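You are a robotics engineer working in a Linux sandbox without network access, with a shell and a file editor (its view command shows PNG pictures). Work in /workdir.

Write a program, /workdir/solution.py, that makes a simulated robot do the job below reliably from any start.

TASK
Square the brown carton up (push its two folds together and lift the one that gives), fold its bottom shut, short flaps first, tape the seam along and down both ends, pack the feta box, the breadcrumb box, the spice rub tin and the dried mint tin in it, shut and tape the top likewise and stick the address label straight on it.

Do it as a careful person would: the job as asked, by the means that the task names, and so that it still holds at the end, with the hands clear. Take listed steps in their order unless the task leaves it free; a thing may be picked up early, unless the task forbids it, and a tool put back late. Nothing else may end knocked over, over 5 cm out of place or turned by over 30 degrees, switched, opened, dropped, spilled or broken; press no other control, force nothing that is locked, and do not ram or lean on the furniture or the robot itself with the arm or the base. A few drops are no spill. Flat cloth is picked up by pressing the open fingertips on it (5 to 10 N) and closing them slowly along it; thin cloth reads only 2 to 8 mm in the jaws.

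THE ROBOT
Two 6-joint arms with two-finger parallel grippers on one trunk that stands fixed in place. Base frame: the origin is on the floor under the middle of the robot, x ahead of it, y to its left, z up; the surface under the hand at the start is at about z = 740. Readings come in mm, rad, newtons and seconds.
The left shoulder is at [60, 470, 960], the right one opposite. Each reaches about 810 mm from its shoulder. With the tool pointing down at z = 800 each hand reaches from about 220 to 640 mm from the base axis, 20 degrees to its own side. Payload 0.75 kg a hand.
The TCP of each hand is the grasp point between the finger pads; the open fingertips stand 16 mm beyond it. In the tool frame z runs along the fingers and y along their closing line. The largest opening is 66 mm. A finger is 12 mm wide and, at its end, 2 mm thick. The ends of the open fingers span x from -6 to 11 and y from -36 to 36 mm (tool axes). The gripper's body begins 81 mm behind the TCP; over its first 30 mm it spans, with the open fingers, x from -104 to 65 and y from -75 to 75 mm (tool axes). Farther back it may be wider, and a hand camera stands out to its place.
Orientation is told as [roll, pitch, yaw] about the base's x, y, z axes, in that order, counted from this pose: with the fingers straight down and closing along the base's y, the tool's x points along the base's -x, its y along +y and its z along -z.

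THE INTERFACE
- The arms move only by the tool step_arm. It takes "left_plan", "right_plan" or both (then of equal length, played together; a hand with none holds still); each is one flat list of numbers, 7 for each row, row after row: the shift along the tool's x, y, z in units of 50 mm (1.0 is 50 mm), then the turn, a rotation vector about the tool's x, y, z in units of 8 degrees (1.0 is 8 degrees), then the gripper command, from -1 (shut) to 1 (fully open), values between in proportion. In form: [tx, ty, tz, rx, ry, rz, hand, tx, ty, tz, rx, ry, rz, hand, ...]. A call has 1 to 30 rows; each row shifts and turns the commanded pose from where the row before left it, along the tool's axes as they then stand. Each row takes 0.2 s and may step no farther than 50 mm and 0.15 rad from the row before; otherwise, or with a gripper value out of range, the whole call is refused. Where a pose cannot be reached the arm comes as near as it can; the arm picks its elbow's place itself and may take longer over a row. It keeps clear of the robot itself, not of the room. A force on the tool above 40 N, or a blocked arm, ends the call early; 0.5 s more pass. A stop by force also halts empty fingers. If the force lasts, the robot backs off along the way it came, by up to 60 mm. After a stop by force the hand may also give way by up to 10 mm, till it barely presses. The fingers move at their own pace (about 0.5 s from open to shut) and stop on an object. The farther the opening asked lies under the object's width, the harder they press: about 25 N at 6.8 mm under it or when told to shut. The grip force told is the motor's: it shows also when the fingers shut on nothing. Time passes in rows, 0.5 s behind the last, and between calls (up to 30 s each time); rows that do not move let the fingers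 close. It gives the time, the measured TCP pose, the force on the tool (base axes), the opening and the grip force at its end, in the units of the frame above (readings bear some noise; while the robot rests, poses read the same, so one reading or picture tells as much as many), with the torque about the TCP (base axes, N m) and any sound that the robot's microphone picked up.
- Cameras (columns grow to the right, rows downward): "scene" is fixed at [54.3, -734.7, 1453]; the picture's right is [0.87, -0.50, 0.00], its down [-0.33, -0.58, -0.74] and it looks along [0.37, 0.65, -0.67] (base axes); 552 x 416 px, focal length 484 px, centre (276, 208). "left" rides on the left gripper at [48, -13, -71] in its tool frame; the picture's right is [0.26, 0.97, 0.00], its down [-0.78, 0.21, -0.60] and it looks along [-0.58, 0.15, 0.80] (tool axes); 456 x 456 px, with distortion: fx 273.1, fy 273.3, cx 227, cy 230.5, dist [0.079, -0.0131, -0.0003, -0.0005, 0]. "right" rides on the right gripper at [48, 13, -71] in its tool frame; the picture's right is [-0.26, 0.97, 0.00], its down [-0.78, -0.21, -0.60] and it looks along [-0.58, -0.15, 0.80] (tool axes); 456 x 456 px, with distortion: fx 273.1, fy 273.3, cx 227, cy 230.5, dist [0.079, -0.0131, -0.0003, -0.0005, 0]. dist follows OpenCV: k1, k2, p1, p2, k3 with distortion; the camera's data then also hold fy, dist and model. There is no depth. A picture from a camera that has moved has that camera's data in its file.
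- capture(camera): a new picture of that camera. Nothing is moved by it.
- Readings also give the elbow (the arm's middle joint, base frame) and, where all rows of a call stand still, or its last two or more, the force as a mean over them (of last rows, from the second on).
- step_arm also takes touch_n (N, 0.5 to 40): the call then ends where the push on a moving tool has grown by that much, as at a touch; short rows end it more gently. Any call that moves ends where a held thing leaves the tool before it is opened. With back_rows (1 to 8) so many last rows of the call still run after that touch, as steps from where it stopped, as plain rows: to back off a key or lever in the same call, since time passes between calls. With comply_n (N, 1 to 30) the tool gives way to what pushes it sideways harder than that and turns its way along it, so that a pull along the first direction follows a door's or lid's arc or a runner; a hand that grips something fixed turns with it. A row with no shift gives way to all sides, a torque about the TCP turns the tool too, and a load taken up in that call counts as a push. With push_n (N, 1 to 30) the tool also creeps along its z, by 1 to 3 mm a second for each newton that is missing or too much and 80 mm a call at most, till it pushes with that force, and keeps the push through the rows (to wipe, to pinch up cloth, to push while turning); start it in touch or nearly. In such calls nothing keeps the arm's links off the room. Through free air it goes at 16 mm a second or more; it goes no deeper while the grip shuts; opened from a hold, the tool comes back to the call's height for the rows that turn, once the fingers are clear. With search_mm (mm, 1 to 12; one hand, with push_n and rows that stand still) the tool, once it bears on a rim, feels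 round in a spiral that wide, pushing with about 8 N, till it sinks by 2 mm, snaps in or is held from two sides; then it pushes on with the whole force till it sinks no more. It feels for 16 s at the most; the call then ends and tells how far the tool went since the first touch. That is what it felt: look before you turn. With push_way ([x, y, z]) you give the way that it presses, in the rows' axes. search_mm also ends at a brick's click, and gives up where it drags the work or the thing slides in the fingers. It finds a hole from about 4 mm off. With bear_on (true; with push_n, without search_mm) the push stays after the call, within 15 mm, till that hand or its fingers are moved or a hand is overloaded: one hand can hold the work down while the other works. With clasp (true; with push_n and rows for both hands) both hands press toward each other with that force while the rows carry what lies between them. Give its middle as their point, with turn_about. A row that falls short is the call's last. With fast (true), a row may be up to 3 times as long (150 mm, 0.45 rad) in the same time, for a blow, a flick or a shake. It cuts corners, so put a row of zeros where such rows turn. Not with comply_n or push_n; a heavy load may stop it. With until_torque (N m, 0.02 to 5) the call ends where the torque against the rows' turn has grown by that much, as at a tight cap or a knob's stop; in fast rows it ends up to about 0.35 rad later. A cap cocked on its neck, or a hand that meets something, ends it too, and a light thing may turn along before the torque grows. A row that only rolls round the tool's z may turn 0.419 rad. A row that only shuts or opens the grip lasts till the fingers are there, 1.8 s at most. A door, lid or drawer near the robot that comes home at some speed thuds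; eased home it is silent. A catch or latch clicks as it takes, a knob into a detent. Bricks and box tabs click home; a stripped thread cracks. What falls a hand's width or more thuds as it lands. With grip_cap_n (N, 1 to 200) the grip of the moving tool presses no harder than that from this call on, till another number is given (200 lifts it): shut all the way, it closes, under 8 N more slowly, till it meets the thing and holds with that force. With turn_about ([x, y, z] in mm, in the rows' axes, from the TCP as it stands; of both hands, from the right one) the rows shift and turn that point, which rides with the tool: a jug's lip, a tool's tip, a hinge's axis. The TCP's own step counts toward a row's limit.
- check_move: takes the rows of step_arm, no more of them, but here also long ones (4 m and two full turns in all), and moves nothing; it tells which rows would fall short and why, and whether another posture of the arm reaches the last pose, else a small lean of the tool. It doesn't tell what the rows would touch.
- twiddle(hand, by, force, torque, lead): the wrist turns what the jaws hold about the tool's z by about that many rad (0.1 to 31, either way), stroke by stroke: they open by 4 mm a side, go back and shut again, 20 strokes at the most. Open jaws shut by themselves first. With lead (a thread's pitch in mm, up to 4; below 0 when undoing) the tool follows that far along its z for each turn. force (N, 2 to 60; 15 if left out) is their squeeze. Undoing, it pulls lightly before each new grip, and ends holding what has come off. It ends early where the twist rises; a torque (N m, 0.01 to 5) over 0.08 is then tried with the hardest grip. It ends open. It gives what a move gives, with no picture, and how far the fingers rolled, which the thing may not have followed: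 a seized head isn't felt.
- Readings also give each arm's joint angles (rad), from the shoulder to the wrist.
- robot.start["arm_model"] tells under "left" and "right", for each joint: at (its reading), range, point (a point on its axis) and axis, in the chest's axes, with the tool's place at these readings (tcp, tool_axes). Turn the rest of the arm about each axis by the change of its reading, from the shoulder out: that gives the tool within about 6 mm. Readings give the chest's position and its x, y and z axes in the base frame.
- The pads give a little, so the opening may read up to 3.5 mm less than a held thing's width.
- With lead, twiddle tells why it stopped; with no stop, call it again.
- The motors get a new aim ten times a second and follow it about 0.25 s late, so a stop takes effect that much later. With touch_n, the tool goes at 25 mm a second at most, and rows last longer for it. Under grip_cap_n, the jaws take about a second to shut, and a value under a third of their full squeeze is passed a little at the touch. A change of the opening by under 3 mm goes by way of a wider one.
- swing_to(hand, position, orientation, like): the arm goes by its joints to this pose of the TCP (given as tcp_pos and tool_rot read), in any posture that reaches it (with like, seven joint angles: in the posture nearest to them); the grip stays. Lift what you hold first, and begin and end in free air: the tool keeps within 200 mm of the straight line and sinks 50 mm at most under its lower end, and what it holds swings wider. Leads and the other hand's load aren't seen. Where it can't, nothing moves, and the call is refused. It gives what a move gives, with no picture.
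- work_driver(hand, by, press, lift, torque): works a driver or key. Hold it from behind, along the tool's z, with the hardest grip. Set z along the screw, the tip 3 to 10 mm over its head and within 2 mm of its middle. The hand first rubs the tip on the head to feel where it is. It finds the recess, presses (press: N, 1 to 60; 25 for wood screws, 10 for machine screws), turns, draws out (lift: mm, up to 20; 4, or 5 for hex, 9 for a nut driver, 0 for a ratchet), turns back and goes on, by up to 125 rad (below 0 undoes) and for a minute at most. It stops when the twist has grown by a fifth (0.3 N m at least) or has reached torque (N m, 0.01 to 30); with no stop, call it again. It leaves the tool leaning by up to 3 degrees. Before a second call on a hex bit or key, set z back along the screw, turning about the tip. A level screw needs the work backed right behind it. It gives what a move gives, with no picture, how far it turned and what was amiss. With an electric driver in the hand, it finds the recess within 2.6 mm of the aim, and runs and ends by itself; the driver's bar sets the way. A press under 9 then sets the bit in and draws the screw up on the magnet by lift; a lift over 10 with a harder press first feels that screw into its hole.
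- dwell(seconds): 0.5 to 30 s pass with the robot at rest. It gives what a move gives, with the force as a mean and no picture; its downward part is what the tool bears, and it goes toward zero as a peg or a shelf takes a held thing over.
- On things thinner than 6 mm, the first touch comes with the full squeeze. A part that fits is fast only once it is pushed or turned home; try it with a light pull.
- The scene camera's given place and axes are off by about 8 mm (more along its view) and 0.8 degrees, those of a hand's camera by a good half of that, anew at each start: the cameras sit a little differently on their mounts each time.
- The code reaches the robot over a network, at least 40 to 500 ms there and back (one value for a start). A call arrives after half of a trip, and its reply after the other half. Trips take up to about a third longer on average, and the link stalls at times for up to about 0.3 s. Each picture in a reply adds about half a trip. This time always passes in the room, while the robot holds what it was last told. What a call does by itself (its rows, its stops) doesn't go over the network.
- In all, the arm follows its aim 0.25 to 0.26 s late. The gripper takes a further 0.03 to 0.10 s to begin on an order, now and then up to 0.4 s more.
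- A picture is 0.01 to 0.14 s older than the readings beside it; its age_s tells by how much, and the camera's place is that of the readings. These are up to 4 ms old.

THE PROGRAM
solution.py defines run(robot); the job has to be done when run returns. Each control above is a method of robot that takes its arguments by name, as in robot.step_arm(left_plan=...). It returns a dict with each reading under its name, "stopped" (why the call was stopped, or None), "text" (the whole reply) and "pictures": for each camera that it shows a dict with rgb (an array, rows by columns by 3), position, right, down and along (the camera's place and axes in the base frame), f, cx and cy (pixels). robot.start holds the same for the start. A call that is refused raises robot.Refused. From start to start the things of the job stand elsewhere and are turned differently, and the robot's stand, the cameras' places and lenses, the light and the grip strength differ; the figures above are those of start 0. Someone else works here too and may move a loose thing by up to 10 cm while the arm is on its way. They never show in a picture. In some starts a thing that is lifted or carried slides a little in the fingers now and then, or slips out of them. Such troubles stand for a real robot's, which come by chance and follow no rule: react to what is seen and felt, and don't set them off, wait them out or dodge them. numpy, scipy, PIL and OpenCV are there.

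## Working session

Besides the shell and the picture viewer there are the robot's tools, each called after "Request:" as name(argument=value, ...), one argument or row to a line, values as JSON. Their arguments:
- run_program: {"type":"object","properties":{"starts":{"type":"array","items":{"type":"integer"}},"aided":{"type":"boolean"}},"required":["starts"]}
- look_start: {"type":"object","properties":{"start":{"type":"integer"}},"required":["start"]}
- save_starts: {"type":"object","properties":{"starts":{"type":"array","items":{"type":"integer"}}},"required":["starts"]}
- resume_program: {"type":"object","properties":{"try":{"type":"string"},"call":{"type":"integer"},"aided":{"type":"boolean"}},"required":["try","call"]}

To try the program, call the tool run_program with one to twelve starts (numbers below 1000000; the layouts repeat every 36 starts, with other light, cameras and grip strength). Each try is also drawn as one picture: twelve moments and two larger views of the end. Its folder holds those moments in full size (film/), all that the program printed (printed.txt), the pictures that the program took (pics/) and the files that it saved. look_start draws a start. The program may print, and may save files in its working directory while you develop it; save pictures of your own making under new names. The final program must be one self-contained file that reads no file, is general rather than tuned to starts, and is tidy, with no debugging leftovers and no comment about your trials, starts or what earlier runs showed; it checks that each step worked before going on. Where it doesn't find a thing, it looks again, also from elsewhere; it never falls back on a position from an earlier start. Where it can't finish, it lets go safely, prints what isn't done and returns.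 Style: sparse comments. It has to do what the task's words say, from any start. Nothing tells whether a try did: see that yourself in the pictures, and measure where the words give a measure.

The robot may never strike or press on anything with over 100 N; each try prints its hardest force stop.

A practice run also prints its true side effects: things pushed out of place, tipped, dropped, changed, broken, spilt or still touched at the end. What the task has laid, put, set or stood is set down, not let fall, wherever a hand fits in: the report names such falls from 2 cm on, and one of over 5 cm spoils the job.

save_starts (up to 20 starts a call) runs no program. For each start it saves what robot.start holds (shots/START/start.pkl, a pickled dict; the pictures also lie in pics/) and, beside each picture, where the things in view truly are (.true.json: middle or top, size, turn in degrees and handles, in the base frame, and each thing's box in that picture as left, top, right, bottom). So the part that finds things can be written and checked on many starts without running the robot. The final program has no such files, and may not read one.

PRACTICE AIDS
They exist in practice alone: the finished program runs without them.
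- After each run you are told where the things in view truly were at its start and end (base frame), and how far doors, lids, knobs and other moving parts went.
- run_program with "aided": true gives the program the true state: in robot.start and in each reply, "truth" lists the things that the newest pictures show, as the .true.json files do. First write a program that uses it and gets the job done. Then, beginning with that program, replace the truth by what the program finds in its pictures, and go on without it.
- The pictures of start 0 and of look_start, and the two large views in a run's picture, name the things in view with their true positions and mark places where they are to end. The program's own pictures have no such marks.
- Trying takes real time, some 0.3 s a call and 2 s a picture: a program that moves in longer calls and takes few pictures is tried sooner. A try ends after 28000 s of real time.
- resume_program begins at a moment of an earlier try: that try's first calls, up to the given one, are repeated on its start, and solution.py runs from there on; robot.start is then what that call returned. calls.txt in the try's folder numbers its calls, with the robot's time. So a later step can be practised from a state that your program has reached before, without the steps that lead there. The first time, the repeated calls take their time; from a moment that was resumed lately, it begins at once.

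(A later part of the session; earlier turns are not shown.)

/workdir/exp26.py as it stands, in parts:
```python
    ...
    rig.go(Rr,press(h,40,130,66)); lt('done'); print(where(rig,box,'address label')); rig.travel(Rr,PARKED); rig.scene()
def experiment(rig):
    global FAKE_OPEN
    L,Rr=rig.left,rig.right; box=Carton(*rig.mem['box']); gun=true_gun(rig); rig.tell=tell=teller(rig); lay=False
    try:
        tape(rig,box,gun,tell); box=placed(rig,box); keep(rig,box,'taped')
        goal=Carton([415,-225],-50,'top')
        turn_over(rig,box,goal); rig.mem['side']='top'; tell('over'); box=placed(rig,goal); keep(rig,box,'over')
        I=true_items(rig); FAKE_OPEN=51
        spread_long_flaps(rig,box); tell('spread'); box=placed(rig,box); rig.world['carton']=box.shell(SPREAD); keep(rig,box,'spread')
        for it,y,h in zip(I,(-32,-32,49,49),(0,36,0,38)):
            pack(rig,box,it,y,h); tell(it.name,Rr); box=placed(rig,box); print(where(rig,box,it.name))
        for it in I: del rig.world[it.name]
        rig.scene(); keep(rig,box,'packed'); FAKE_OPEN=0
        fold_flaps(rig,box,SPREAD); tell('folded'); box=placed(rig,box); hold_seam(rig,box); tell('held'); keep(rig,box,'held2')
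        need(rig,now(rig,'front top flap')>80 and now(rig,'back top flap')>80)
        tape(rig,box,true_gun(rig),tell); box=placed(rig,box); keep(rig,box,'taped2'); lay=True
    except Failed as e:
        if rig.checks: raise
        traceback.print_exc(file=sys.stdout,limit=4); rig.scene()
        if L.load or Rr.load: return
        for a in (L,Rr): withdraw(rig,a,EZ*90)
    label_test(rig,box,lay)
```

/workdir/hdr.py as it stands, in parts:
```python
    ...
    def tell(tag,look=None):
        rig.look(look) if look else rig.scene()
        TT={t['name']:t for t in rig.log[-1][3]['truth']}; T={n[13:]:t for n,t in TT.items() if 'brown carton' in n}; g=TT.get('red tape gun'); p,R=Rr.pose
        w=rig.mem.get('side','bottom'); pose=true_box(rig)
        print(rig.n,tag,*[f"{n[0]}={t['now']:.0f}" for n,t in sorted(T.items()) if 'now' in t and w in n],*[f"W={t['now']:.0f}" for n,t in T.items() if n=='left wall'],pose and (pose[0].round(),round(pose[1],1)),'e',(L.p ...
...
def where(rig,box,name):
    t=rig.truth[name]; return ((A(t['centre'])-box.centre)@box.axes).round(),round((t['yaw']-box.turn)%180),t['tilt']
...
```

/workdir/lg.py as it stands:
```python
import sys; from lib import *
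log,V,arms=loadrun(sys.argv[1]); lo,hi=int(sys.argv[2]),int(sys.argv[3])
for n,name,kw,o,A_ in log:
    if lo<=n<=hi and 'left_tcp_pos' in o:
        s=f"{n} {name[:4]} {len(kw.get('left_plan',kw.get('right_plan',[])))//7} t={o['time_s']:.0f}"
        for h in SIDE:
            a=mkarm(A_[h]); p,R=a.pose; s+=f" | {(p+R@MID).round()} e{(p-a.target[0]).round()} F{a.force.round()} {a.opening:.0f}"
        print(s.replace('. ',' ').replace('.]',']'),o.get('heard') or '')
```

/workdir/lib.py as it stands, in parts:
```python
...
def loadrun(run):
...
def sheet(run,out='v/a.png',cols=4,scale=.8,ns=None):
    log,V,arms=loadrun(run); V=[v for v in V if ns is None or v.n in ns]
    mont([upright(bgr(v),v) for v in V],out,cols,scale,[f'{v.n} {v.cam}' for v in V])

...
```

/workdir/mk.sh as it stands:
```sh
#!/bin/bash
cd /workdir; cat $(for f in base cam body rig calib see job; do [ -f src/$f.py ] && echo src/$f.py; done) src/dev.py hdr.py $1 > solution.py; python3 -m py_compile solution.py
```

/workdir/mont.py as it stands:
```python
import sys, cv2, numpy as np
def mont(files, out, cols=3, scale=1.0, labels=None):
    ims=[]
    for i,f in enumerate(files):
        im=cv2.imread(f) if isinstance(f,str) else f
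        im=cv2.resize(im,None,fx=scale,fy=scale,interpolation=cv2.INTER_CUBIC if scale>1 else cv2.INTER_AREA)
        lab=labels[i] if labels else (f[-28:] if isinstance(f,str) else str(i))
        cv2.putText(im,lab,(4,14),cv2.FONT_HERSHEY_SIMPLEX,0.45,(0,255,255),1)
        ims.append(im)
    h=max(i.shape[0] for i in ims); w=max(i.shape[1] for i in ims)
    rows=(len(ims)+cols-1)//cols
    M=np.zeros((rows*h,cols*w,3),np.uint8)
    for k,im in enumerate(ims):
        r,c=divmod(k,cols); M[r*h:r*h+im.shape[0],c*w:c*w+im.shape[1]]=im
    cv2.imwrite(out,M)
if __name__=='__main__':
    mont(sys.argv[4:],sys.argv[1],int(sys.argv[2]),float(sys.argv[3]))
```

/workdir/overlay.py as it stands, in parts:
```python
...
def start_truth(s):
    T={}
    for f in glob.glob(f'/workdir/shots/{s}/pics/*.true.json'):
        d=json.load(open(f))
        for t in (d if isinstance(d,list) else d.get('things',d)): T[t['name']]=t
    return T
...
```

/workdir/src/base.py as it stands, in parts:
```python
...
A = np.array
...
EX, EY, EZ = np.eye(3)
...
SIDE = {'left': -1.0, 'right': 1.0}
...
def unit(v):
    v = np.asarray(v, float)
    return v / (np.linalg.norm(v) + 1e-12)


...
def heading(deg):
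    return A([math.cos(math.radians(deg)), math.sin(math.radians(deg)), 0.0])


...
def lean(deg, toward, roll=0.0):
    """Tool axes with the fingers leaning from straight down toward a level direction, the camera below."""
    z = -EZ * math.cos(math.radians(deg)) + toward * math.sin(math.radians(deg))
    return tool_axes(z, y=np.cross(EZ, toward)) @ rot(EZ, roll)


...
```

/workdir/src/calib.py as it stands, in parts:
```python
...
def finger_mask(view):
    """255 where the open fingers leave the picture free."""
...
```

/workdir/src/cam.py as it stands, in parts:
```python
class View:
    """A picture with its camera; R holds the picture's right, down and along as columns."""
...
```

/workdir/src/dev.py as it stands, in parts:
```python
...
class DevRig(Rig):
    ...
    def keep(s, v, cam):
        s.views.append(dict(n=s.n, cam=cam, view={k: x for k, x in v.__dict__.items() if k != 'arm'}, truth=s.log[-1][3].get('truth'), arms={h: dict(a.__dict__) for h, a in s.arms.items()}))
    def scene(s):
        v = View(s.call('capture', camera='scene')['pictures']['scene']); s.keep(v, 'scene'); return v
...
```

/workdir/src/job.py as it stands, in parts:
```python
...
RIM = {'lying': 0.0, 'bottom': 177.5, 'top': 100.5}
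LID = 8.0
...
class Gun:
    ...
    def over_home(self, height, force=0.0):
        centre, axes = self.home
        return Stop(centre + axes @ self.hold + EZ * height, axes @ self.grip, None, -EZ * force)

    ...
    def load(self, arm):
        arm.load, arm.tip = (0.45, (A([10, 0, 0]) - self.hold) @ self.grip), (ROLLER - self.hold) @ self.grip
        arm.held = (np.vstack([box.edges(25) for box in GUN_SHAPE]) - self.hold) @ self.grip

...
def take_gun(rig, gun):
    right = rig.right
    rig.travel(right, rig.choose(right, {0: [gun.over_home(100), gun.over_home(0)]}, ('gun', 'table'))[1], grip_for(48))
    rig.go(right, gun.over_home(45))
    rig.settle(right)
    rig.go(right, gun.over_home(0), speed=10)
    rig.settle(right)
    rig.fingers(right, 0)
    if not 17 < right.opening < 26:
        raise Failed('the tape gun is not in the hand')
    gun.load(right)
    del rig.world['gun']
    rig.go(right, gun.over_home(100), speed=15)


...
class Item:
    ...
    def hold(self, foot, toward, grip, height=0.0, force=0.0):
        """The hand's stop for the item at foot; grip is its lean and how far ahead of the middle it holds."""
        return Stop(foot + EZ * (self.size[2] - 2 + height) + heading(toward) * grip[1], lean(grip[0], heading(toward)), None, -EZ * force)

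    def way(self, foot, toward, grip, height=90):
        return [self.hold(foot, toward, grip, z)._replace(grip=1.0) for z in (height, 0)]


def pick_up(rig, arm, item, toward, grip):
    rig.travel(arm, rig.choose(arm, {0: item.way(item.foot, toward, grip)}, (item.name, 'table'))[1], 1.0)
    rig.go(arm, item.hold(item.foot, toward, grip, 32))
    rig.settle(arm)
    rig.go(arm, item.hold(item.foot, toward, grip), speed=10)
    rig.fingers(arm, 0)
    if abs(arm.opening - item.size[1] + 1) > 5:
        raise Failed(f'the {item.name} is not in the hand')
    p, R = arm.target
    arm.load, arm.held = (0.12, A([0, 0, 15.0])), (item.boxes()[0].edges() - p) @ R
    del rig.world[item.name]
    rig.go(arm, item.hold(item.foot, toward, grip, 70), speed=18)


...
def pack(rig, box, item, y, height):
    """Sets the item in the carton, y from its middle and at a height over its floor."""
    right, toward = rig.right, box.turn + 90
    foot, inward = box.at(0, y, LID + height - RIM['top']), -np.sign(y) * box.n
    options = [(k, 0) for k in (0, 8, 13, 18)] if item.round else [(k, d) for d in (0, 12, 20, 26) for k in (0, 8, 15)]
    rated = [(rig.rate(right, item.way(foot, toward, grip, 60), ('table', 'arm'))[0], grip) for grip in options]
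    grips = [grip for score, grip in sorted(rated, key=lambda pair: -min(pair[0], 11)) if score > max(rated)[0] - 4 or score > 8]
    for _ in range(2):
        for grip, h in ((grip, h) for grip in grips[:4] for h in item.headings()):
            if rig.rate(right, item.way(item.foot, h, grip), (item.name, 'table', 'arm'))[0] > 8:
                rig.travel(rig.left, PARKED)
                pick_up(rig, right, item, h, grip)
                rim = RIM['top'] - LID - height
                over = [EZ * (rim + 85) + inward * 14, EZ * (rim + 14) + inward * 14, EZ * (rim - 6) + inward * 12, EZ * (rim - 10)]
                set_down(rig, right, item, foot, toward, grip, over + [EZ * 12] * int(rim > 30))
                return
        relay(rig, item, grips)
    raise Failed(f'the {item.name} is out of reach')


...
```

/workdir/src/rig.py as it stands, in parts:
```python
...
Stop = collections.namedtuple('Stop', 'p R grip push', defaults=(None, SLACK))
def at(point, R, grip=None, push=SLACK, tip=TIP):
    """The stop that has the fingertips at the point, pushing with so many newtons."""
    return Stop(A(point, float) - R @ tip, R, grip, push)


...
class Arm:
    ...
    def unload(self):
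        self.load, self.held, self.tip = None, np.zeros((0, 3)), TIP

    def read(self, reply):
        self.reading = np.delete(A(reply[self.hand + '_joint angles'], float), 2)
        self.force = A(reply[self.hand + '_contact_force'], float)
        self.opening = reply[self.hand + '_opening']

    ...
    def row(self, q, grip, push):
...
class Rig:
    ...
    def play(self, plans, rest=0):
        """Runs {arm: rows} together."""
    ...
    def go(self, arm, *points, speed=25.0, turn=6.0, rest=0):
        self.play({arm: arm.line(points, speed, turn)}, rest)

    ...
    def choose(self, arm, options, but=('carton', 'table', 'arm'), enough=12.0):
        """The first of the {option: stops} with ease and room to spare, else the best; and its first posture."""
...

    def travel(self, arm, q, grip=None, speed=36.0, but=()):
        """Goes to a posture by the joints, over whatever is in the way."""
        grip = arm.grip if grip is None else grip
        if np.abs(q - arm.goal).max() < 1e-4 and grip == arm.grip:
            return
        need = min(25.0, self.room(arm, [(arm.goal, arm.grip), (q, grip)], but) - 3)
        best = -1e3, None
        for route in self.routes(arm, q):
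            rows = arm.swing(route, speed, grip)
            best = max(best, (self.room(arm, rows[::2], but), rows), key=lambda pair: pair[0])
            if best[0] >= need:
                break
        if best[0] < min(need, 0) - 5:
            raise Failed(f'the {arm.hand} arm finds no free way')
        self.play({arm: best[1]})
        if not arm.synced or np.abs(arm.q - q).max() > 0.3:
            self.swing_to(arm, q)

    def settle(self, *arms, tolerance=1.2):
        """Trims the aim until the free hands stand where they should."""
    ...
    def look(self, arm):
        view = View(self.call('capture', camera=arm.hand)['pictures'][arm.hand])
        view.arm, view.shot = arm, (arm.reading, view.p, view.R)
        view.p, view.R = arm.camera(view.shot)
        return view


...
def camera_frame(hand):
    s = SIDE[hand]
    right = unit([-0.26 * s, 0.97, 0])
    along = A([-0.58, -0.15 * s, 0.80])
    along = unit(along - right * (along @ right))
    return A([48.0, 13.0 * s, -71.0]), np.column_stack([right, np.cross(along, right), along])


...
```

View /workdir/v/a.png

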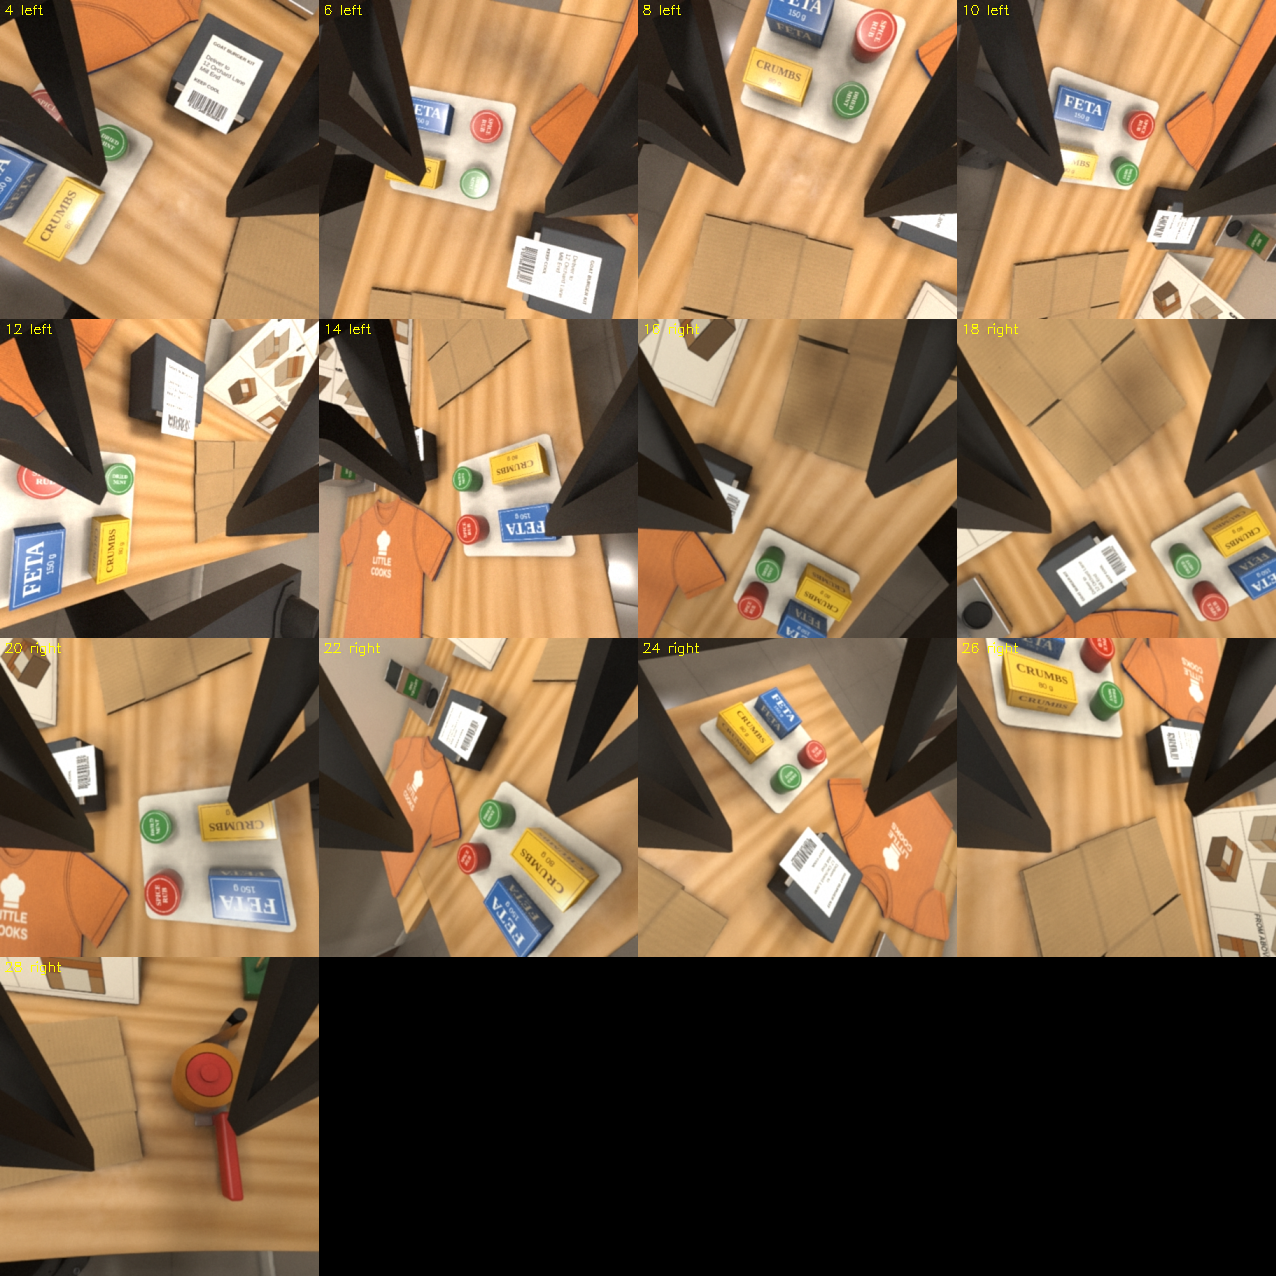

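```bash
cd /workdir; cat > src/see.py <<'E'
def look_at(rig, arm, target, distance, options):
    """A picture of the target, clear of the fingers, from the first good (lean, heading, roll)."""
    sight = camera_frame(arm.hand)[0] + unit([-0.22, -0.05 * SIDE[arm.hand], 0.97]) * distance
    poses = {(k, h, roll): lean(k, heading(h), roll) for k, h, roll in options}
    ways = {option: [Stop(target - R @ sight, R, 1.0)] * 2 for option, R in poses.items()}
    rig.travel(arm, rig.choose(arm, ways, (), enough=15)[1], 1.0, speed=42, rest=1)
    return rig.look(arm)
E
python3 - <<'E'
r=open('/workdir/src/rig.py').read()
r=r.replace("def travel(self, arm, q, grip=None, speed=36.0, but=()):","def travel(self, arm, q, grip=None, speed=36.0, but=(), rest=0):").replace("self.play({arm: best[1]})","self.play({arm: best[1]}, rest)")
open('/workdir/src/rig.py','w').write(r)
s=open('/workdir/src/job.py').read()
s=s.replace("""    rig.travel(arm, rig.choose(arm, {0: item.way(item.foot, toward, grip)}, (item.name, 'table'))[1], 1.0)
    rig.go(arm, item.hold(item.foot, toward, grip, 32))
""","""    rig.travel(arm, rig.choose(arm, {0: item.way(item.foot, toward, grip)}, (item.name, 'table'))[1], 1.0)
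    rig.refind(arm, item)
    rig.go(arm, item.hold(item.foot, toward, grip, 40))
    rig.refind(arm, item)
    rig.go(arm, item.hold(item.foot, toward, grip, 32))
""")
s=s.replace("LID + height - RIM['top']), -np.sign(y)","4 + height - RIM['top']), -np.sign(y)").replace("rim = RIM['top'] - LID - height","rim = RIM['top'] - 4 - height")
s=s.replace("""    rig.go(right, gun.over_home(45))
    rig.settle(right)
""","""    rig.look(right)
    rig.go(right, gun.over_home(45))
    rig.settle(right)
    rig.look(right)
""")
open('/workdir/src/job.py','w').write(s)
e=open('/workdir/exp26.py').read()
e=e.replace("def experiment(rig):\n","""def views(rig,box,z):
    L,Rr=rig.left,rig.right; t=box.turn
    look_at(rig,Rr,box.at(0,0,z),310,[(k,t+h,r) for k in (28,38,20) for h in (90,110,130) for r in (0,180)])
    look_at(rig,L,box.at(0,0,z),330,[(k,t+h,0) for k in (45,52,60) for h in (0,-15,15,-30)])
def refinder(rig):
    def refind(arm,it):
        rig.look(arm); t=rig.truth[it.name]; f=A(t['centre'])-EZ*it.size[2]/2
        if not rig.checks and np.linalg.norm(f-it.foot)>8: print(rig.n,'MOVED',it.name,f-it.foot); it.foot=f
    return refind
def experiment(rig):
    rig.refind=refinder(rig)
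""")
e=e.replace("keep(rig,box,'taped')","views(rig,box,0); keep(rig,box,'taped')").replace("keep(rig,box,'over')","views(rig,box,40); keep(rig,box,'over')").replace("keep(rig,box,'spread')","views(rig,box,20); keep(rig,box,'spread')")
e=e.replace("rig.scene(); keep(rig,box,'packed')","views(rig,box,20); keep(rig,box,'packed')").replace("tell('folded');","tell('folded'); views(rig,box,20);").replace("keep(rig,box,'taped2')","views(rig,box,0); keep(rig,box,'taped2')")
e=e.replace("        if L.load or Rr.load: return\n","        if any(a.load and a.opening>12 for a in (L,Rr)): return\n        L.unload(); Rr.unload()\n")
open('/workdir/exp26.py','w').write(e)
E
./mk.sh exp26.py && python3 dry.py 2>&1 | grep -v 'pick_up\|set_down\|take_gun\|put_gun'
```

```text
PICK aim_gun right 25 0
PICK pin_aside left 15 (62, -46)
PICK look_at right 56 (28, 39.61720208487269, 0)
PICK look_at left 44 (45, -50.38279791512731, 0)
PICK clasp_and_turn left 20 (180, 0, 1)
CHK 172 n=30 clasp_and_turn l:sing=1@18
PICK clasp_and_turn right 4 180
CHK 173 n=23 clasp_and_turn r:lim=5@18
CHK 176 n=55 clasp_and_turn r:lim=6@38
PICK look_at right 58 (28, 40, 0)
CHK 182 n=19 look_at r:lim=6@2
PICK look_at left 39 (45, -50, 0)
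CHK 184 n=13 look_at l:sing=2@6
PICK spread_long_flaps left 7 (52, -20)
PICK spread_long_flaps right 44 (20, 180)
PICK look_at right 54 (28, 40, 0)
PICK look_at left 36 (45, -50, 0)
PICK look_at right 54 (28, 40, 0)
PICK look_at left 36 (45, -50, 0)
PICK fold_short_flaps left 17 (58, 10, 0)
PICK fold_short_flaps right 30 (44, 156, 30)
PICK crease_short_flap right 37 45
PICK back_left_wall left 13 (90, -15)
CHK 343 n=16 back_left_wall l:sing=1@4
PICK crease_short_flap right 8 45
CHK 346 n=30 crease_short_flap r:sing=5@16
CHK 347 n=12 crease_short_flap hands=7@11
PICK reach_long_flap right 33 (48, 163)
CHK 353 n=31 reach_long_flap r:sing=4@16
CHK 355 n=2 reach_long_flap r:flaps=3@1
PICK reach_long_flap left 13 (56, -24)
CHK 356 n=17 reach_long_flap l:sing=0@8
CHK 357 n=2 reach_long_flap l:flaps=6@1
PICK look_at right 54 (28, 40, 0)
PICK look_at left 36 (45, -50, 0)
PICK hold_seam left 15 (54, 0)
PICK aim_gun right 10 0
PICK pin_aside left 10 (62, -46)
PICK look_at right 50 (28, 40, 0)
PICK look_at left 33 (45, -50, 0)
PICK watch right 32 0
PICK take_label left 16 (90, 72)
CHK 424 n=1 take_label l:address=1@0 l:label=7@0
CHK 426 n=3 take_label l:address=0@0
PICK watch right 32 0
PICK label_test left 13 66
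PICK label_test right 42 180
dry ok 462 calls 686 s
```

Request:
resume_program(
  try="040_start25",
  call=124,
  aided=true,
)

```text
start 25: the program ran to its end; ended at 945 s after 341 calls; force stops 0; side effects: kit label is still touched; picture: runs/057_start25/film.png
truly, at the start (base frame, mm): brown carton middle [460.0, -163.0, 742.0], turned -90.0 degrees; feta box middle [443.0, 239.0, 766.0], turned -92.0 degrees; brown carton inside top [415.0, -163.0, 823.0], turned -90.0 degrees; breadcrumb box middle [347.0, 243.0, 768.0], turned -92.0 degrees; spice rub tin middle [439.0, 129.0, 767.0], turned 178.0 degrees; dried mint tin middle [343.0, 133.0, 769.0], turned 178.0 degrees; address label middle [581.0, 60.0, 815.0], turned -90.0 degrees; goods board middle [393.0, 193.0, 744.0], turned 178.0 degrees; brown carton left bottom flap middle [372.0, -128.0, 748.0], turned to 0.0 degrees (shut 90.0, open 0.0); brown carton front bottom flap middle [368.0, -163.0, 742.0], turned to 0.0 degrees (shut 90.0, open 0.0); brown carton left wall middle [459.0, -128.0, 748.0], turned to 2.0 degrees (shut 90.0, open 0.0); label feeder middle [607.0, 60.0, 777.0], turned -90.0 degrees; brown carton back bottom flap middle [369.0, -323.0, 751.0], turned to 0.0 degrees (shut 90.0, open 0.0); brown carton right bottom flap middle [373.0, -358.0, 745.0], turned to -0.0 degrees (shut 90.0, open 0.0); brown carton back wall middle [460.0, -323.0, 751.0], turned to 178.0 degrees (shut 90.0, open 0.0); brown carton left top flap middle [547.0, -127.0, 748.0], turned to 0.0 degrees (shut 90.0, open 0.0)
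truly, at the end (base frame, mm): brown carton middle [472.0, -176.0, 792.0], turned -50.0 degrees; breadcrumb box middle [386.0, -251.0, 799.0], turned -140.0 degrees; dried mint tin middle [446.0, -197.0, 802.0], turned -140.0 degrees; address label middle [557.0, 61.0, 911.0], turned -90.0 degrees; brown carton front top flap middle [449.0, -195.0, 870.0], turned to 48.1 degrees (shut 90.0, open 0.0); label feeder middle [607.0, 60.0, 777.0], turned -90.0 degrees; brown carton left top flap middle [362.0, -171.0, 841.0], turned to 88.0 degrees (shut 90.0, open 0.0); brown carton right top flap middle [459.0, -289.0, 840.0], turned to 88.2 degrees (shut 90.0, open 0.0); brown carton back top flap middle [374.0, -263.0, 867.0], turned to 53.2 degrees (shut 90.0, open 0.0); brown carton right wall middle [486.0, -319.0, 792.0], turned to 88.8 degrees (shut 90.0, open 0.0); brown carton left wall middle [335.0, -141.0, 792.0], turned to 88.8 degrees (shut 90.0, open 0.0); brown carton right bottom flap middle [459.0, -289.0, 745.0], turned to 89.7 degrees (shut 90.0, open 0.0); goods board middle [393.0, 193.0, 744.0], turned 178.0 degrees; carton leaflet middle [762.0, -260.0, 873.0], turned -90.0 degrees; brown carton back wall middle [349.0, -284.0, 792.0], turned to 91.2 degrees (shut 90.0, open 0.0)
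truly, parts that move: brown carton left bottom flap turns from 90 (shut) to 0 (open) degrees: 0 at the start, 0 to 90.6 on the way, 89.7 at the end; brown carton front bottom flap turns from 90 (shut) to 0 (open) degrees: 0 at the start, 0 to 90.3 on the way, 90 at the end; brown carton left wall turns from 90 (shut) to 0 (open) degrees: 2 at the start, 2 to 88.8 on the way, 88.8 at the end; brown carton back bottom flap turns from 90 (shut) to 0 (open) degrees: 0 at the start, 0 to 90.4 on the way, 90 at the end; brown carton right bottom flap turns from 90 (shut) to 0 (open) degrees: -0 at the start, -0 to 90.6 on the way, 89.7 at the end; brown carton back wall turns from 90 (shut) to 0 (open) degrees: 178 at the start, 91.2 to 178 on the way, 91.2 at the end; brown carton left top flap turns from 90 (shut) to 0 (open) degrees: 0 at the start, 0 to 144.3 on the way, 88 at the end; brown carton right wall turns from 90 (shut) to 0 (open) degrees: 88.7 at the start, 88.7 to 88.8 on the way, 88.8 at the end
=-52 f=-61 l=0 r=-0 W=89 (array([ 407., -228.]), -50.6) e [-3.  0. -5.] [ 0.  1. -0.]
(array([  1., -32.,  60.]), 90, 0)
333 spice rub tin b=-52 f=-60 l=0 r=-0 W=89 (array([ 408., -228.]), -50.4) e [-5.  1. -3.] [ 0. -2.  1.]
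(array([-2., 52., 23.]), 85, 0)
375 dried mint tin b=-52 f=-60 l=0 r=-0 W=89 (array([ 408., -228.]), -50.4) e [-3.  1. -2.] [ 0. -0.  1.]
(array([-2., 49., 63.]), 90, 0)
MARK packed 379
395 right b=-52 f=-60 l=112 r=86 W=89 (array([ 408., -228.]), -50.0) e [-1.  2. -8.] [ 0. -1.  2.]
410 left b=-52 f=-60 l=87 r=86 W=89 (array([ 410., -230.]), -49.7) e [ 1. -3.  1.] [-0.  1.  2.]
419 ready b=-52 f=-60 l=87 r=86 W=89 (array([ 410., -230.]), -49.7) e [-1. -1.  1.] [-1. -0. -1.]
424 folded b=51 f=47 l=88 r=88 W=89 (array([ 410., -230.]), -49.7) e [ 0. -1.  2.] [-2. -0.  0.]
432 held b=90 f=90 l=90 r=90 W=89 (array([ 410., -230.]), -49.7) e [ 3.  1. -7.] [-2. -0. -1.]
MARK held2 432
441 STOP stopped in row 7 (right hand): the held thing left the tool; the commanded pose is now the measured one
Traceback (most recent call last):
  File "solution.py", line 1422, in experiment
    tape(rig,box,true_gun(rig),tell); box=placed(rig,box); views(rig,box,0); keep(rig,box,'taped2'); lay=True
    ~~~~^^^^^^^^^^^^^^^^^^^^^^^^^^^^
  File "solution.py", line 1360, in tape
    take_gun(rig,gun)
    ~~~~~~~~^^^^^^^^^
  File "solution.py", line 965, in take_gun
    rig.go(right, gun.over_home(100), speed=15)
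    ~~~~~~^^^^^^^^^^^^^^^^^^^^^^^^^^^^^^^^^^^^^
  File "solution.py", line 416, in go
    self.play({arm: arm.line(points, speed, turn)}, rest)
    ~~~~~~~~~^^^^^^^^^^^^^^^^^^^^^^^^^^^^^^^^^^^^^^^^^^^^
<run_path>.Stopped: stopped in row 7 (right hand): the held thing left the tool; the commanded pose is now the measured one
454 around [581.0, 60.0, 815.0] -90.0 0 [814.0, 816.0] [607.0, 60.0, 777.0] tip [540.  59. 813.] op 31.7 F [-2.  5.  3.]
456 pinched [581.0, 60.0, 818.0] -90.0 0 [815.0, 821.0] [607.0, 60.0, 777.0] tip [541.  60. 817.] op 1.7 F [-8.  6.  9.]
458 peel15 [578.0, 59.0, 826.0] -90.0 11 [815.0, 837.0] [607.0, 60.0, 777.0] tip [539.  58. 832.] op 0.0 F [ 6. -8. -6.]
460 peel45 [569.0, 60.0, 842.0] -90.0 31 [815.0, 868.0] [607.0, 60.0, 777.0] tip [535.  59. 863.] op 0.0 F [ 6. -9. -7.]
462 peel80 [567.0, 60.0, 873.0] -90.0 33 [845.0, 901.0] [607.0, 60.0, 777.0] tip [534.  60. 895.] op 0.0 F [ 4. -7. -4.]
464 peel120 [557.0, 61.0, 911.0] -90.0 34 [883.0, 940.0] [607.0, 60.0, 777.0] tip [523.  61. 935.] op 0.0 F [ 5. -6. -3.]
MARK label 465
```

```bash
cd /workdir; cut -c1-200 runs/057_start25/printed.txt | head -40; python3 lg.py 057 433 443;  python3 lg.py 057 125 136; python3 - <<'E'
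from lib import *
log,V,arms=loadrun('057')
for v in V:
    t=v.truth.get('red tape gun')
    if t and (v.n<140 or v.n>175): print(v.n,v.cam,t['centre'],t['yaw'],t['tilt'],end=' | ')
sheet('057',cols=5,scale=.6,ns=[v.n for v in V if v.n>=419])
E
```

```text
gun error (np.float64(-33.777027027027025), np.float64(11.949324324324325))
gun error (np.float64(0.5512820512820513), np.float64(-0.9967948717948718))
145 SOUND rip
146 SOUND rip
147 SOUND rip, rip
148  [347.0, -282.0] -50.0 roller [89. -2. 11.] tilt 6 tw 0.4 yaw -54.0 90 c [ 1.  2. -2.] op 21.8 e [-7. -2. -1.] F [ 4.  6. 11.] [-1. -1. 28.]
149 SOUND rip, rip
150  [347.0, -282.0] -50.0 roller [27. -4. 10.] tilt 11 tw 0.5 yaw -52.0 90 c [ 2.  1. -0.] op 21.8 e [-4. -3.  0.] F [ 1.  6. 12.] [-1. -1. 29.]
155 SOUND rip, rip, rip, rip
156  [347.0, -282.0] -50.0 roller [-101.   -3.   11.] tilt 18 tw 0.6 yaw -52.0 89 c [1. 2. 1.] op 21.8 e [-2.  0. -0.] F [ 5. -5.  4.] [ 4.  0. 27.]
158  [347.0, -282.0] -50.0 roller [-124.   -7.   -0.] tilt 17 tw 0.7 yaw -57.0 88 c [0. 2. 1.] op 21.8 e [ -7.  -1. -12.] F [ 3. -4. -6.] [ 4.  1. 26.]
159 SOUND rip
160 SOUND rip
161  [347.0, -282.0] -50.0 roller [-130.   -4.  -63.] tilt 73 tw -3.3 yaw -51.0 91 c [1. 1. 3.] op 22.5 e [ 5.  2. -5.] F [-10.   2.  -0.] [ 2. -0. 26.]
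162 SOUND snap
163  [347.0, -282.0] -50.0 roller [-178.   -1.   52.] tilt 47 tw -4.3 yaw -50.0 90 c [2. 0. 2.] op 22.5 e [ 0. -1. -0.] F [ 11.  -8. -10.] [ 0. -1. 25.]
175 put b=90 f=90 l=90 r=90 (array([ 412., -231.]), -50.4) e [-2.  1. -4.] [-1.  0. -1.]
MARK taped 180
191 over b=0 f=0 l=0 r=-0 W=89 (array([ 414., -226.]), -50.0) e [-1. -0. -5.] [-0.  1.  1.]
MARK over 195
206 spread b=-52 f=-61 l=0 r=-0 W=89 (array([ 407., -228.]), -50.7) e [ -3.  -0. -11.] [-1.  0. -1.]
MARK spread 210
252 feta box b=-52 f=-61 l=0 r=-0 W=89 (array([ 407., -228.]), -50.7) e [-3.  2. -3.] [-1. -1.  3.]
(array([ -0., -31.,  22.]), 91, 0)
257 MOVED breadcrumb box [  6. -30.   0.]
291 breadcrumb box b=-52 f=-61 l=0 r=-0 W=89 (array([ 407., -228.]), -50.6) e [-3.  0. -5.] [ 0.  1. -0.]
(array([  1., -32.,  60.]), 90, 0)
333 spice rub tin b=-52 f=-60 l=0 r=-0 W=89 (array([ 408., -228.]), -50.4) e [-5.  1. -3.] [ 0. -2.  1.]
(array([-2., 52., 23.]), 85, 0)
375 dried mint tin b=-52 f=-60 l=0 r=-0 W=89 (array([ 408., -228.]), -50.4) e [-3.  1. -2.] [ 0. -0.  1.]
(array([-2., 49., 63.]), 90, 0)
MARK packed 379
395 right b=-52 f=-60 l=112 r=86 W=89 (array([ 408., -228.]), -50.0) e [-1.  2. -8.] [ 0. -1.  2.]
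410 left b=-52 f=-60 l=87 r=86 W=89 (array([ 410., -230.]), -49.7) e [ 1. -3.  1.] [-0.  1.  2.]
419 ready b=-52 f=-60 l=87 r=86 W=89 (array([ 410., -230.]), -49.7) e [-1. -1.  1.] [-1. -0. -1.]
424 folded b=51 f=47 l=88 r=88 W=89 (array([ 410., -230.]), -49.7) e [ 0. -1.  2.] [-2. -0.  0.]
432 held b=90 f=90 l=90 r=90 W=89 (array([ 410., -230.]), -49.7) e [ 3.  1. -7.] [-2. -0. -1.]
MARK held2 432
441 STOP stopped in row 7 (right hand): the held thing left the tool; the commanded pose is now the measured one
Traceback (most recent call last):
433 step 30 t=890 | [ 378 -187  845] e[ 2  1 -7] F[ 0 -0 25] 66 | [ 434 -538  877] e[ 0  1 -0] F[ 1 -0  3] 48 
434 step 3 t=891 | [ 378 -187  847] e[ 2  1 -6] F[ 0 -0 25] 66 | [ 416 -582  853] e[1 1 0] F[ 1 -0  2] 48 
436 step 3 t=893 | [ 377 -187  847] e[ 2  1 -6] F[ 0 -1 24] 66 | [ 415 -583  798] e[0 0 0] F[2 1 3] 48 
438 step 5 t=896 | [ 378 -187  847] e[ 2  1 -6] F[ 0 -0 24] 66 | [ 413 -581  752] e[-2  2 -1] F[-4  2  5] 48 
439 step 1 t=897 | [ 378 -187  847] e[ 2  1 -6] F[ 0  0 25] 66 | [ 416 -584  752] e[ 1 -1 -0] F[-5  3  2] 48 
440 step 2 t=898 | [ 378 -187  847] e[ 2  1 -6] F[ 0 -0 26] 66 | [ 417 -585  752] e[ 1 -2 -0] F[-3  0  1] 22 
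441 step 7 t=901 | [ 378 -188  849] e[ 2 -0 -4] F[ 1 -5  3] 66 | [ 418 -585  856] e[ 3 -2  4] F[-2  1  3] 0 
443 step 7 t=904 | [ 380 -190  955] e[ 2 -1 16] F[-1  2 -5] 66 | [ 418 -585  856] e[ 0 -0  0] F[-1 -0  2] 0 
125 step 30 t=263 | [ 376 -188  925] e[-1  0 -4] F[ 1 -2 29] 66 | [ 476 -496  907] e[0 1 2] F[ 7 -2 -2] 48 
126 step 9 t=266 | [ 374 -189  925] e[-2  0 -5] F[ 0 -2 29] 66 | [ 414 -587  853] e[ 1 -0  0] F[ 7 -3 -2] 48 
128 step 3 t=268 | [ 374 -189  925] e[-2  0 -5] F[-1  1 28] 66 | [ 412 -588  799] e[-0 -1  1] F[ 2 -1  3] 48 
129 step 1 t=269 | [ 374 -189  925] e[-2  0 -5] F[-1  1 28] 66 | [ 413 -586  795] e[-0  1 -2] F[ 0 -0  3] 48 
130 step 1 t=270 | [ 374 -189  925] e[-2  0 -5] F[ 0  1 28] 66 | [ 413 -586  797] e[ 0  1 -1] F[ 4 -2 -6] 48 
132 step 5 t=272 | [ 374 -189  925] e[-2  0 -5] F[-1 -0 28] 66 | [ 411 -585  751] e[-2  1 -1] F[-4  1  4] 48 
133 step 1 t=273 | [ 374 -189  925] e[-2  0 -5] F[-0  0 28] 66 | [ 413 -587  752] e[ 0 -0 -0] F[-4  3  5] 48 
134 step 2 t=275 | [ 374 -189  925] e[-2  0 -5] F[-1  1 28] 66 | [ 414 -588  753] e[ 1 -1  0] F[-2  1  2] 22 
135 step 7 t=277 | [ 374 -189  925] e[-2  0 -5] F[-0  1 28] 66 | [ 413 -588  852] e[ 0 -2 -1] F[-1 -1 -7] 22 
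136 step 30 t=284 | [ 374 -189  925] e[-2  0 -5] F[-0 -1 28] 66 | [ 560 -416 1098] e[-0 -0 -2] F[-3  1 -8] 22 
127 right [442.0, -570.0, 769.0] 0.0 0 | 131 right [442.0, -570.0, 769.0] 0.0 0 | 426 right [444.0, -566.0, 769.0] 1.0 0 | 428 left [444.0, -566.0, 769.0] 1.0 0 | 432 scene [444.0, -566.0, 769.0] 1.0 0 | 435 right [444.0, -566.0, 769.0] 1.0 0 | 437 right [444.0, -566.0, 769.0] 1.0 0 | 442 scene [435.0, -575.0, 769.0] 1.0 0 | 
```

View /workdir/v/a.png

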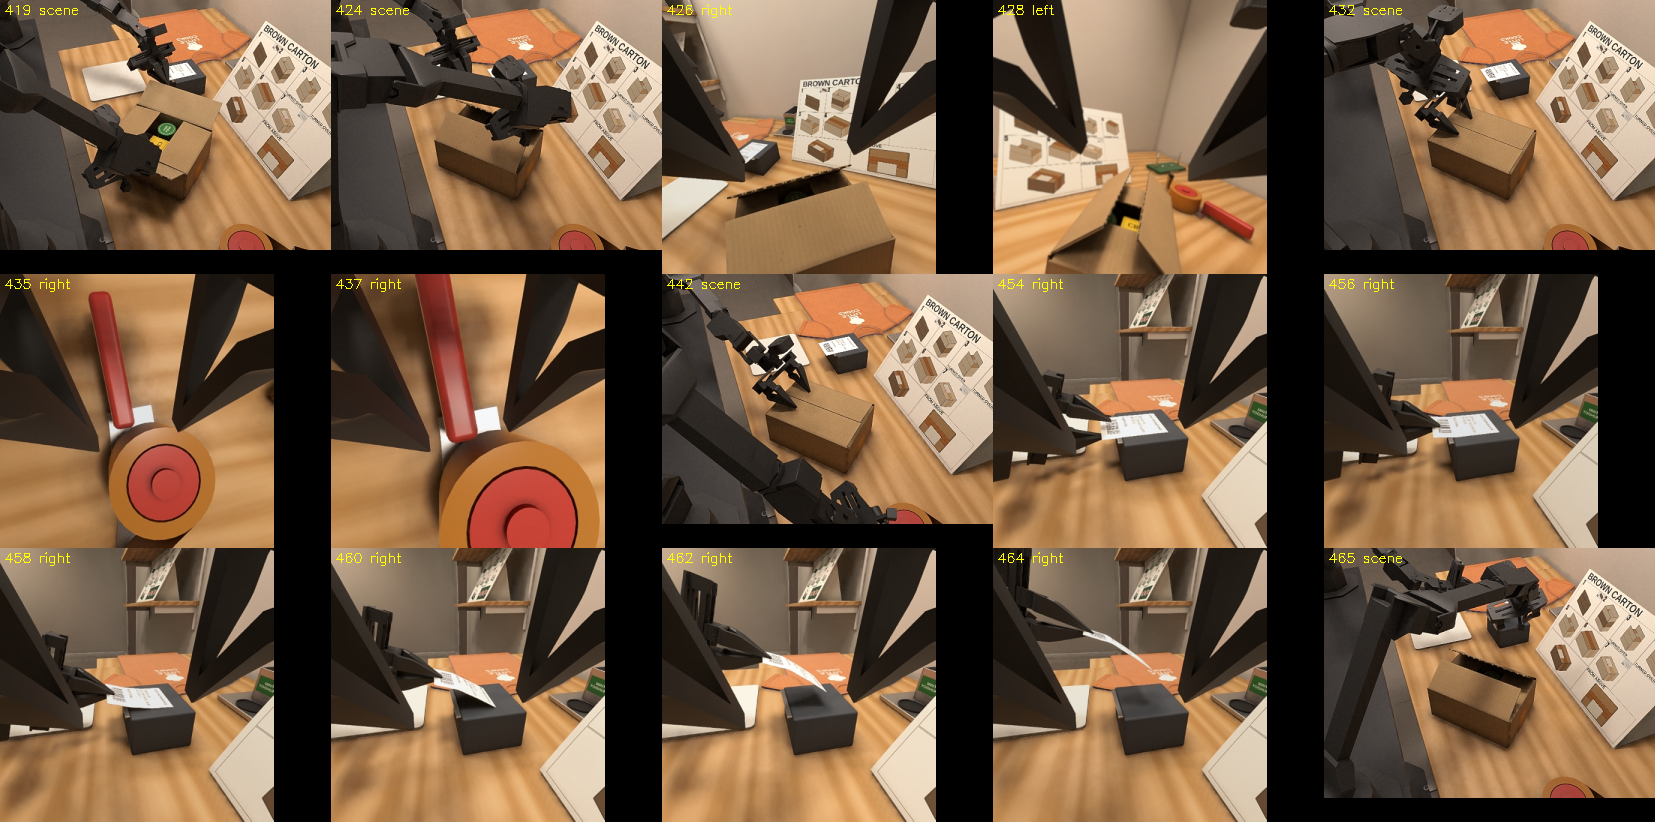

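```bash
cd /workdir
python3 - <<'E'
from lib import *
log,V,arms=loadrun('057')
ns=[v.n for v in V if 175<v.n<419 and v.cam!='scene']; print(len(ns))
sheet('057',cols=7,scale=.5,ns=ns[:28])
E
```

```text
28
```

View /workdir/v/a.png

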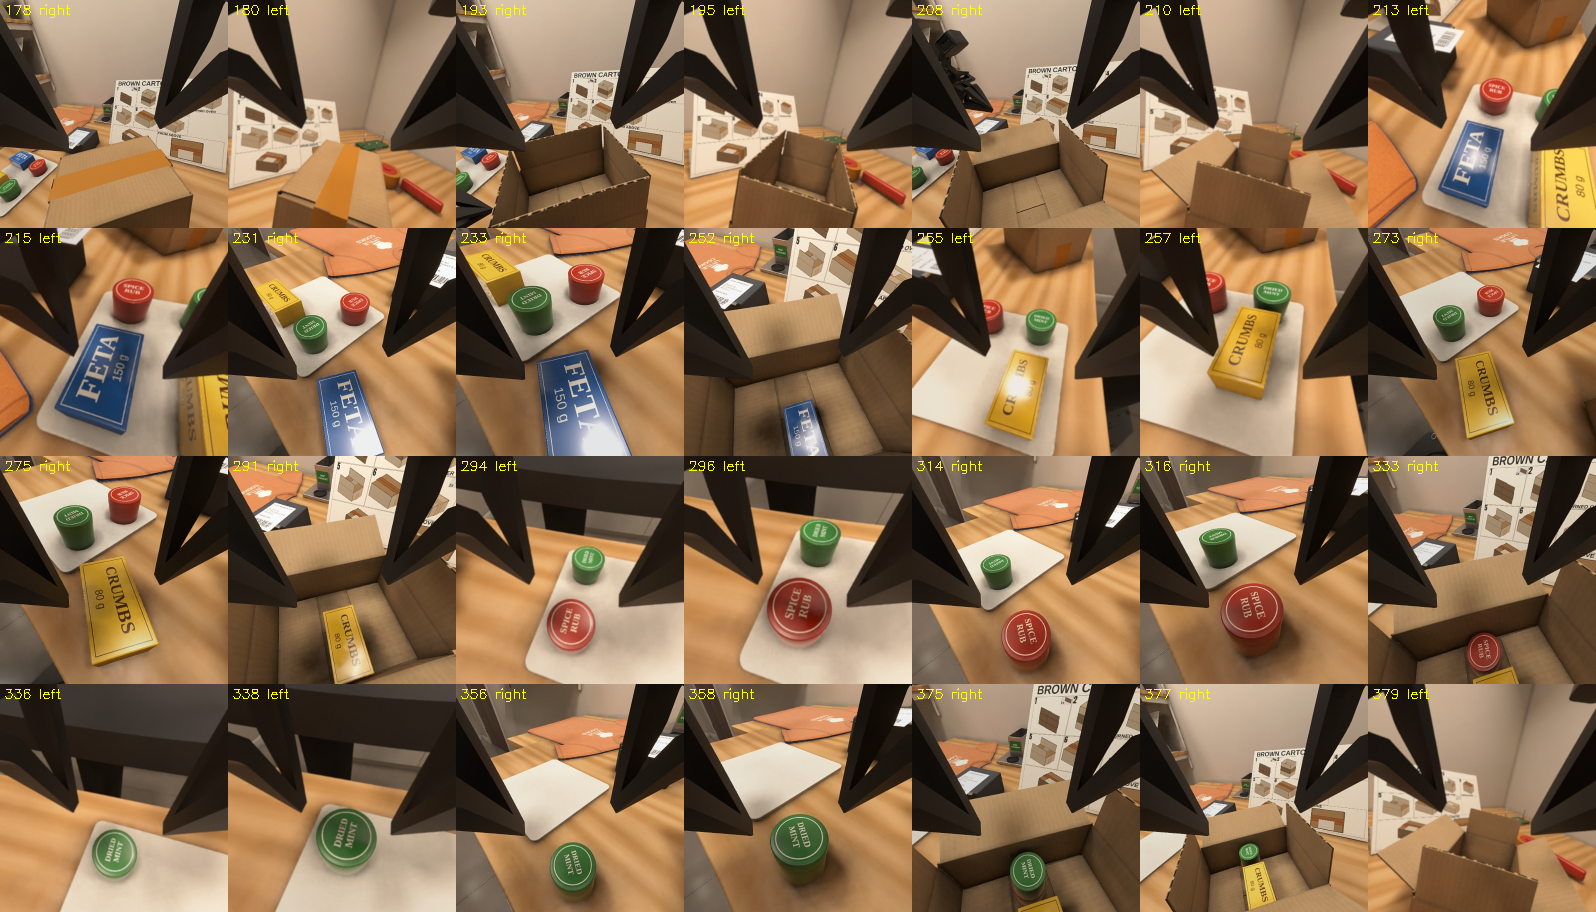

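```bash
cd /workdir; python3 - <<'E'
from lib import *
import json
S={}
for n in range(36):
    st=pickle.load(open(f'shots/{n}/start.pkl','rb'))
    for cam in ('left','right'):
        v=View(st['pictures'][cam]); T=json.load(open(glob.glob(f'shots/{n}/pics/*{cam}.true.json')[0]))['things']
        hsv=cv2.cvtColor(cv2.blur(v.rgb,(2,2)),cv2.COLOR_RGB2HSV).astype(int); free=cv2.erode(finger_mask(v),np.ones((7,7)))>0
        H=hsv[...,0]; wood=(H>8)&(H<24)&(hsv[...,1]>70)&(hsv[...,2]>120)
        S.setdefault('wood',[]).append(np.median(hsv[wood],0))
        for t in T:
            if t['name'] in('feta box','breadcrumb box','spice rub tin','dried mint tin','address label','goods board','brown carton back wall') and 'box' in t:
                l,u,r,b=t['box']; w,h=r-l,b-u
                if min(l,u)<2 or max(r,b)>453: continue
                sl=np.s_[int(u+h*.25):int(b-h*.25),int(l+w*.25):int(r-w*.25)]; m=free[sl]
                if m.size<20 or m.mean()<.95: continue
                x=hsv[sl][m].copy(); x[:,0]=np.where(x[:,0]>160,x[:,0]-180,x[:,0]); S.setdefault(t['name'],[]).append(np.median(x,0))
for k,x in S.items():
    x=A(x); print(k,len(x),'H',np.percentile(x[:,0],[0,10,50,90,100]),'S',np.percentile(x[:,1],[0,10,50,90,100]),'V',np.percentile(x[:,2],[0,10,50,90,100]))
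E
python3 - <<'E'
import sys; sys.path.insert(0,'/workdir')
from overlay import *
for s in range(36):
    T=start_truth(s); row=[f'{s:2}']
    for n in ('brown carton','red tape gun','goods board','label feeder','carton leaflet'):
        t=T.get(n); row.append(f"{n.split()[-1][:4]} {t['centre'][0]:.0f},{t['centre'][1]:.0f},{t['yaw']:.0f}" if t else '-')
    print(*row,sep=' | ')
names={}
for s in range(36):
    for n,t in start_truth(s).items(): names.setdefault(n,t)
print([(n,t.get('size')) for n,t in names.items() if 'brown' not in n])
E
```

```text
wood 72 H [15. 15. 16. 17. 18.] S [ 93.  108.2 123.5 132.  138. ] V [137.  153.1 179.  211.6 248. ]
feta box 31 H [ 20. 107. 108. 109. 111.] S [  1.  62. 108. 139. 155.] V [109. 134. 159. 200. 255.]
spice rub tin 34 H [3.  3.  4.  5.  5.5] S [ 69.   113.35 156.   167.1  182.  ] V [131.  156.2 184.5 227.4 243. ]
dried mint tin 32 H [39.  45.3 53.  58.9 67. ] S [ 19.   52.4  91.  102.  112. ] V [ 83.   111.4  141.25 173.6  241.  ]
address label 33 H [ 0. 10. 19. 26. 96.] S [ 1.   1.  11.  28.4 44. ] V [184.5 216.6 247.  254.8 255. ]
brown carton back wall 21 H [15. 15. 16. 17. 19.] S [ 98. 105. 120. 127. 137.] V [104. 143. 163. 189. 203.]
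breadcrumb box 30 H [ 0.  20.  21.  24.1 27. ] S [  0.    49.35 179.   191.1  198.  ] V [165.  186.9 222.  254.1 255. ]
goods board 15 H [15.  16.4 19.  25.  96. ] S [16.  32.2 50.  64.8 78. ] V [145.  156.4 178.  213.  233. ]
 0 | cart 440,-204,-118 | - | boar 381,98,-88 | feed 596,61,-104 | -
 1 | cart 403,-144,-74 | - | boar 383,175,-9 | feed 622,126,-73 | -
 2 | cart 451,-223,-92 | - | boar 351,57,-10 | - | -
 3 | - | - | boar 376,185,176 | - | -
 4 | cart 433,-84,-85 | - | boar 372,207,-101 | - | -
 5 | cart 465,-120,-101 | - | boar 388,210,-87 | feed 604,173,-69 | -
 6 | cart 406,-197,-61 | - | boar 385,189,-91 | - | -
 7 | cart 422,-60,-90 | - | boar 380,306,87 | - | -
 8 | cart 498,-215,-104 | - | boar 380,167,176 | - | -
 9 | cart 410,-210,-76 | - | boar 382,64,-78 | - | -
10 | cart 420,-121,-71 | - | boar 361,155,92 | - | -
11 | - | - | boar 380,59,-93 | - | leaf 758,-290,-95
12 | - | - | boar 347,259,87 | - | -
13 | cart 477,-154,-74 | - | boar 429,175,5 | - | -
14 | cart 392,-130,-102 | - | boar 369,151,97 | feed 609,161,-53 | -
15 | - | gun 437,-586,2 | boar 373,59,-93 | - | -
16 | cart 423,-169,-96 | - | boar 354,76,2 | - | -
17 | cart 490,-151,-111 | - | boar 423,198,-168 | - | -
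18 | - | - | boar 372,128,-178 | feed 589,-7,-67 | -
19 | cart 422,-234,-94 | - | boar 371,144,7 | - | -
20 | cart 462,-103,-93 | - | boar 381,269,-177 | - | -
21 | cart 448,-135,-72 | - | boar 359,176,-88 | feed 620,75,-97 | -
22 | cart 445,-181,-79 | - | boar 375,209,-86 | - | -
23 | cart 467,-199,-77 | - | boar 367,191,-165 | feed 611,82,-59 | -
24 | cart 408,-134,-70 | - | boar 375,154,-100 | - | -
25 | cart 460,-163,-90 | - | boar 393,193,178 | feed 607,60,-90 | -
26 | cart 408,-310,-89 | - | - | - | -
27 | cart 444,-98,-106 | - | boar 391,226,95 | feed 604,155,-97 | -
28 | cart 459,-131,-76 | - | boar 344,142,175 | - | -
29 | cart 461,-258,-78 | - | boar 405,12,-93 | - | -
30 | cart 454,-149,-106 | - | boar 430,123,96 | - | -
31 | cart 401,-180,-63 | - | boar 374,229,173 | feed 588,29,-87 | -
32 | cart 463,-82,-86 | - | boar 360,287,-5 | - | -
33 | cart 423,-79,-64 | - | boar 393,217,-6 | - | -
34 | cart 409,-137,-103 | - | boar 375,112,-84 | - | -
35 | cart 418,-191,-91 | - | - | - | -
[('feta box', [85.0, 52.0, 36.0]), ('breadcrumb box', [90.0, 50.0, 40.0]), ('spice rub tin', [54.0, 54.0, 38.0]), ('dried mint tin', [50.0, 50.0, 42.0]), ('address label', [76.0, 114.0, 0.0]), ('goods board', [200.0, 210.0, 8.0]), ('label feeder', [120.0, 118.0, 75.0]), ('carton leaflet', [420.0, 193.0, 265.0]), ('red tape gun', [307.0, 125.0, 58.0])]
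```

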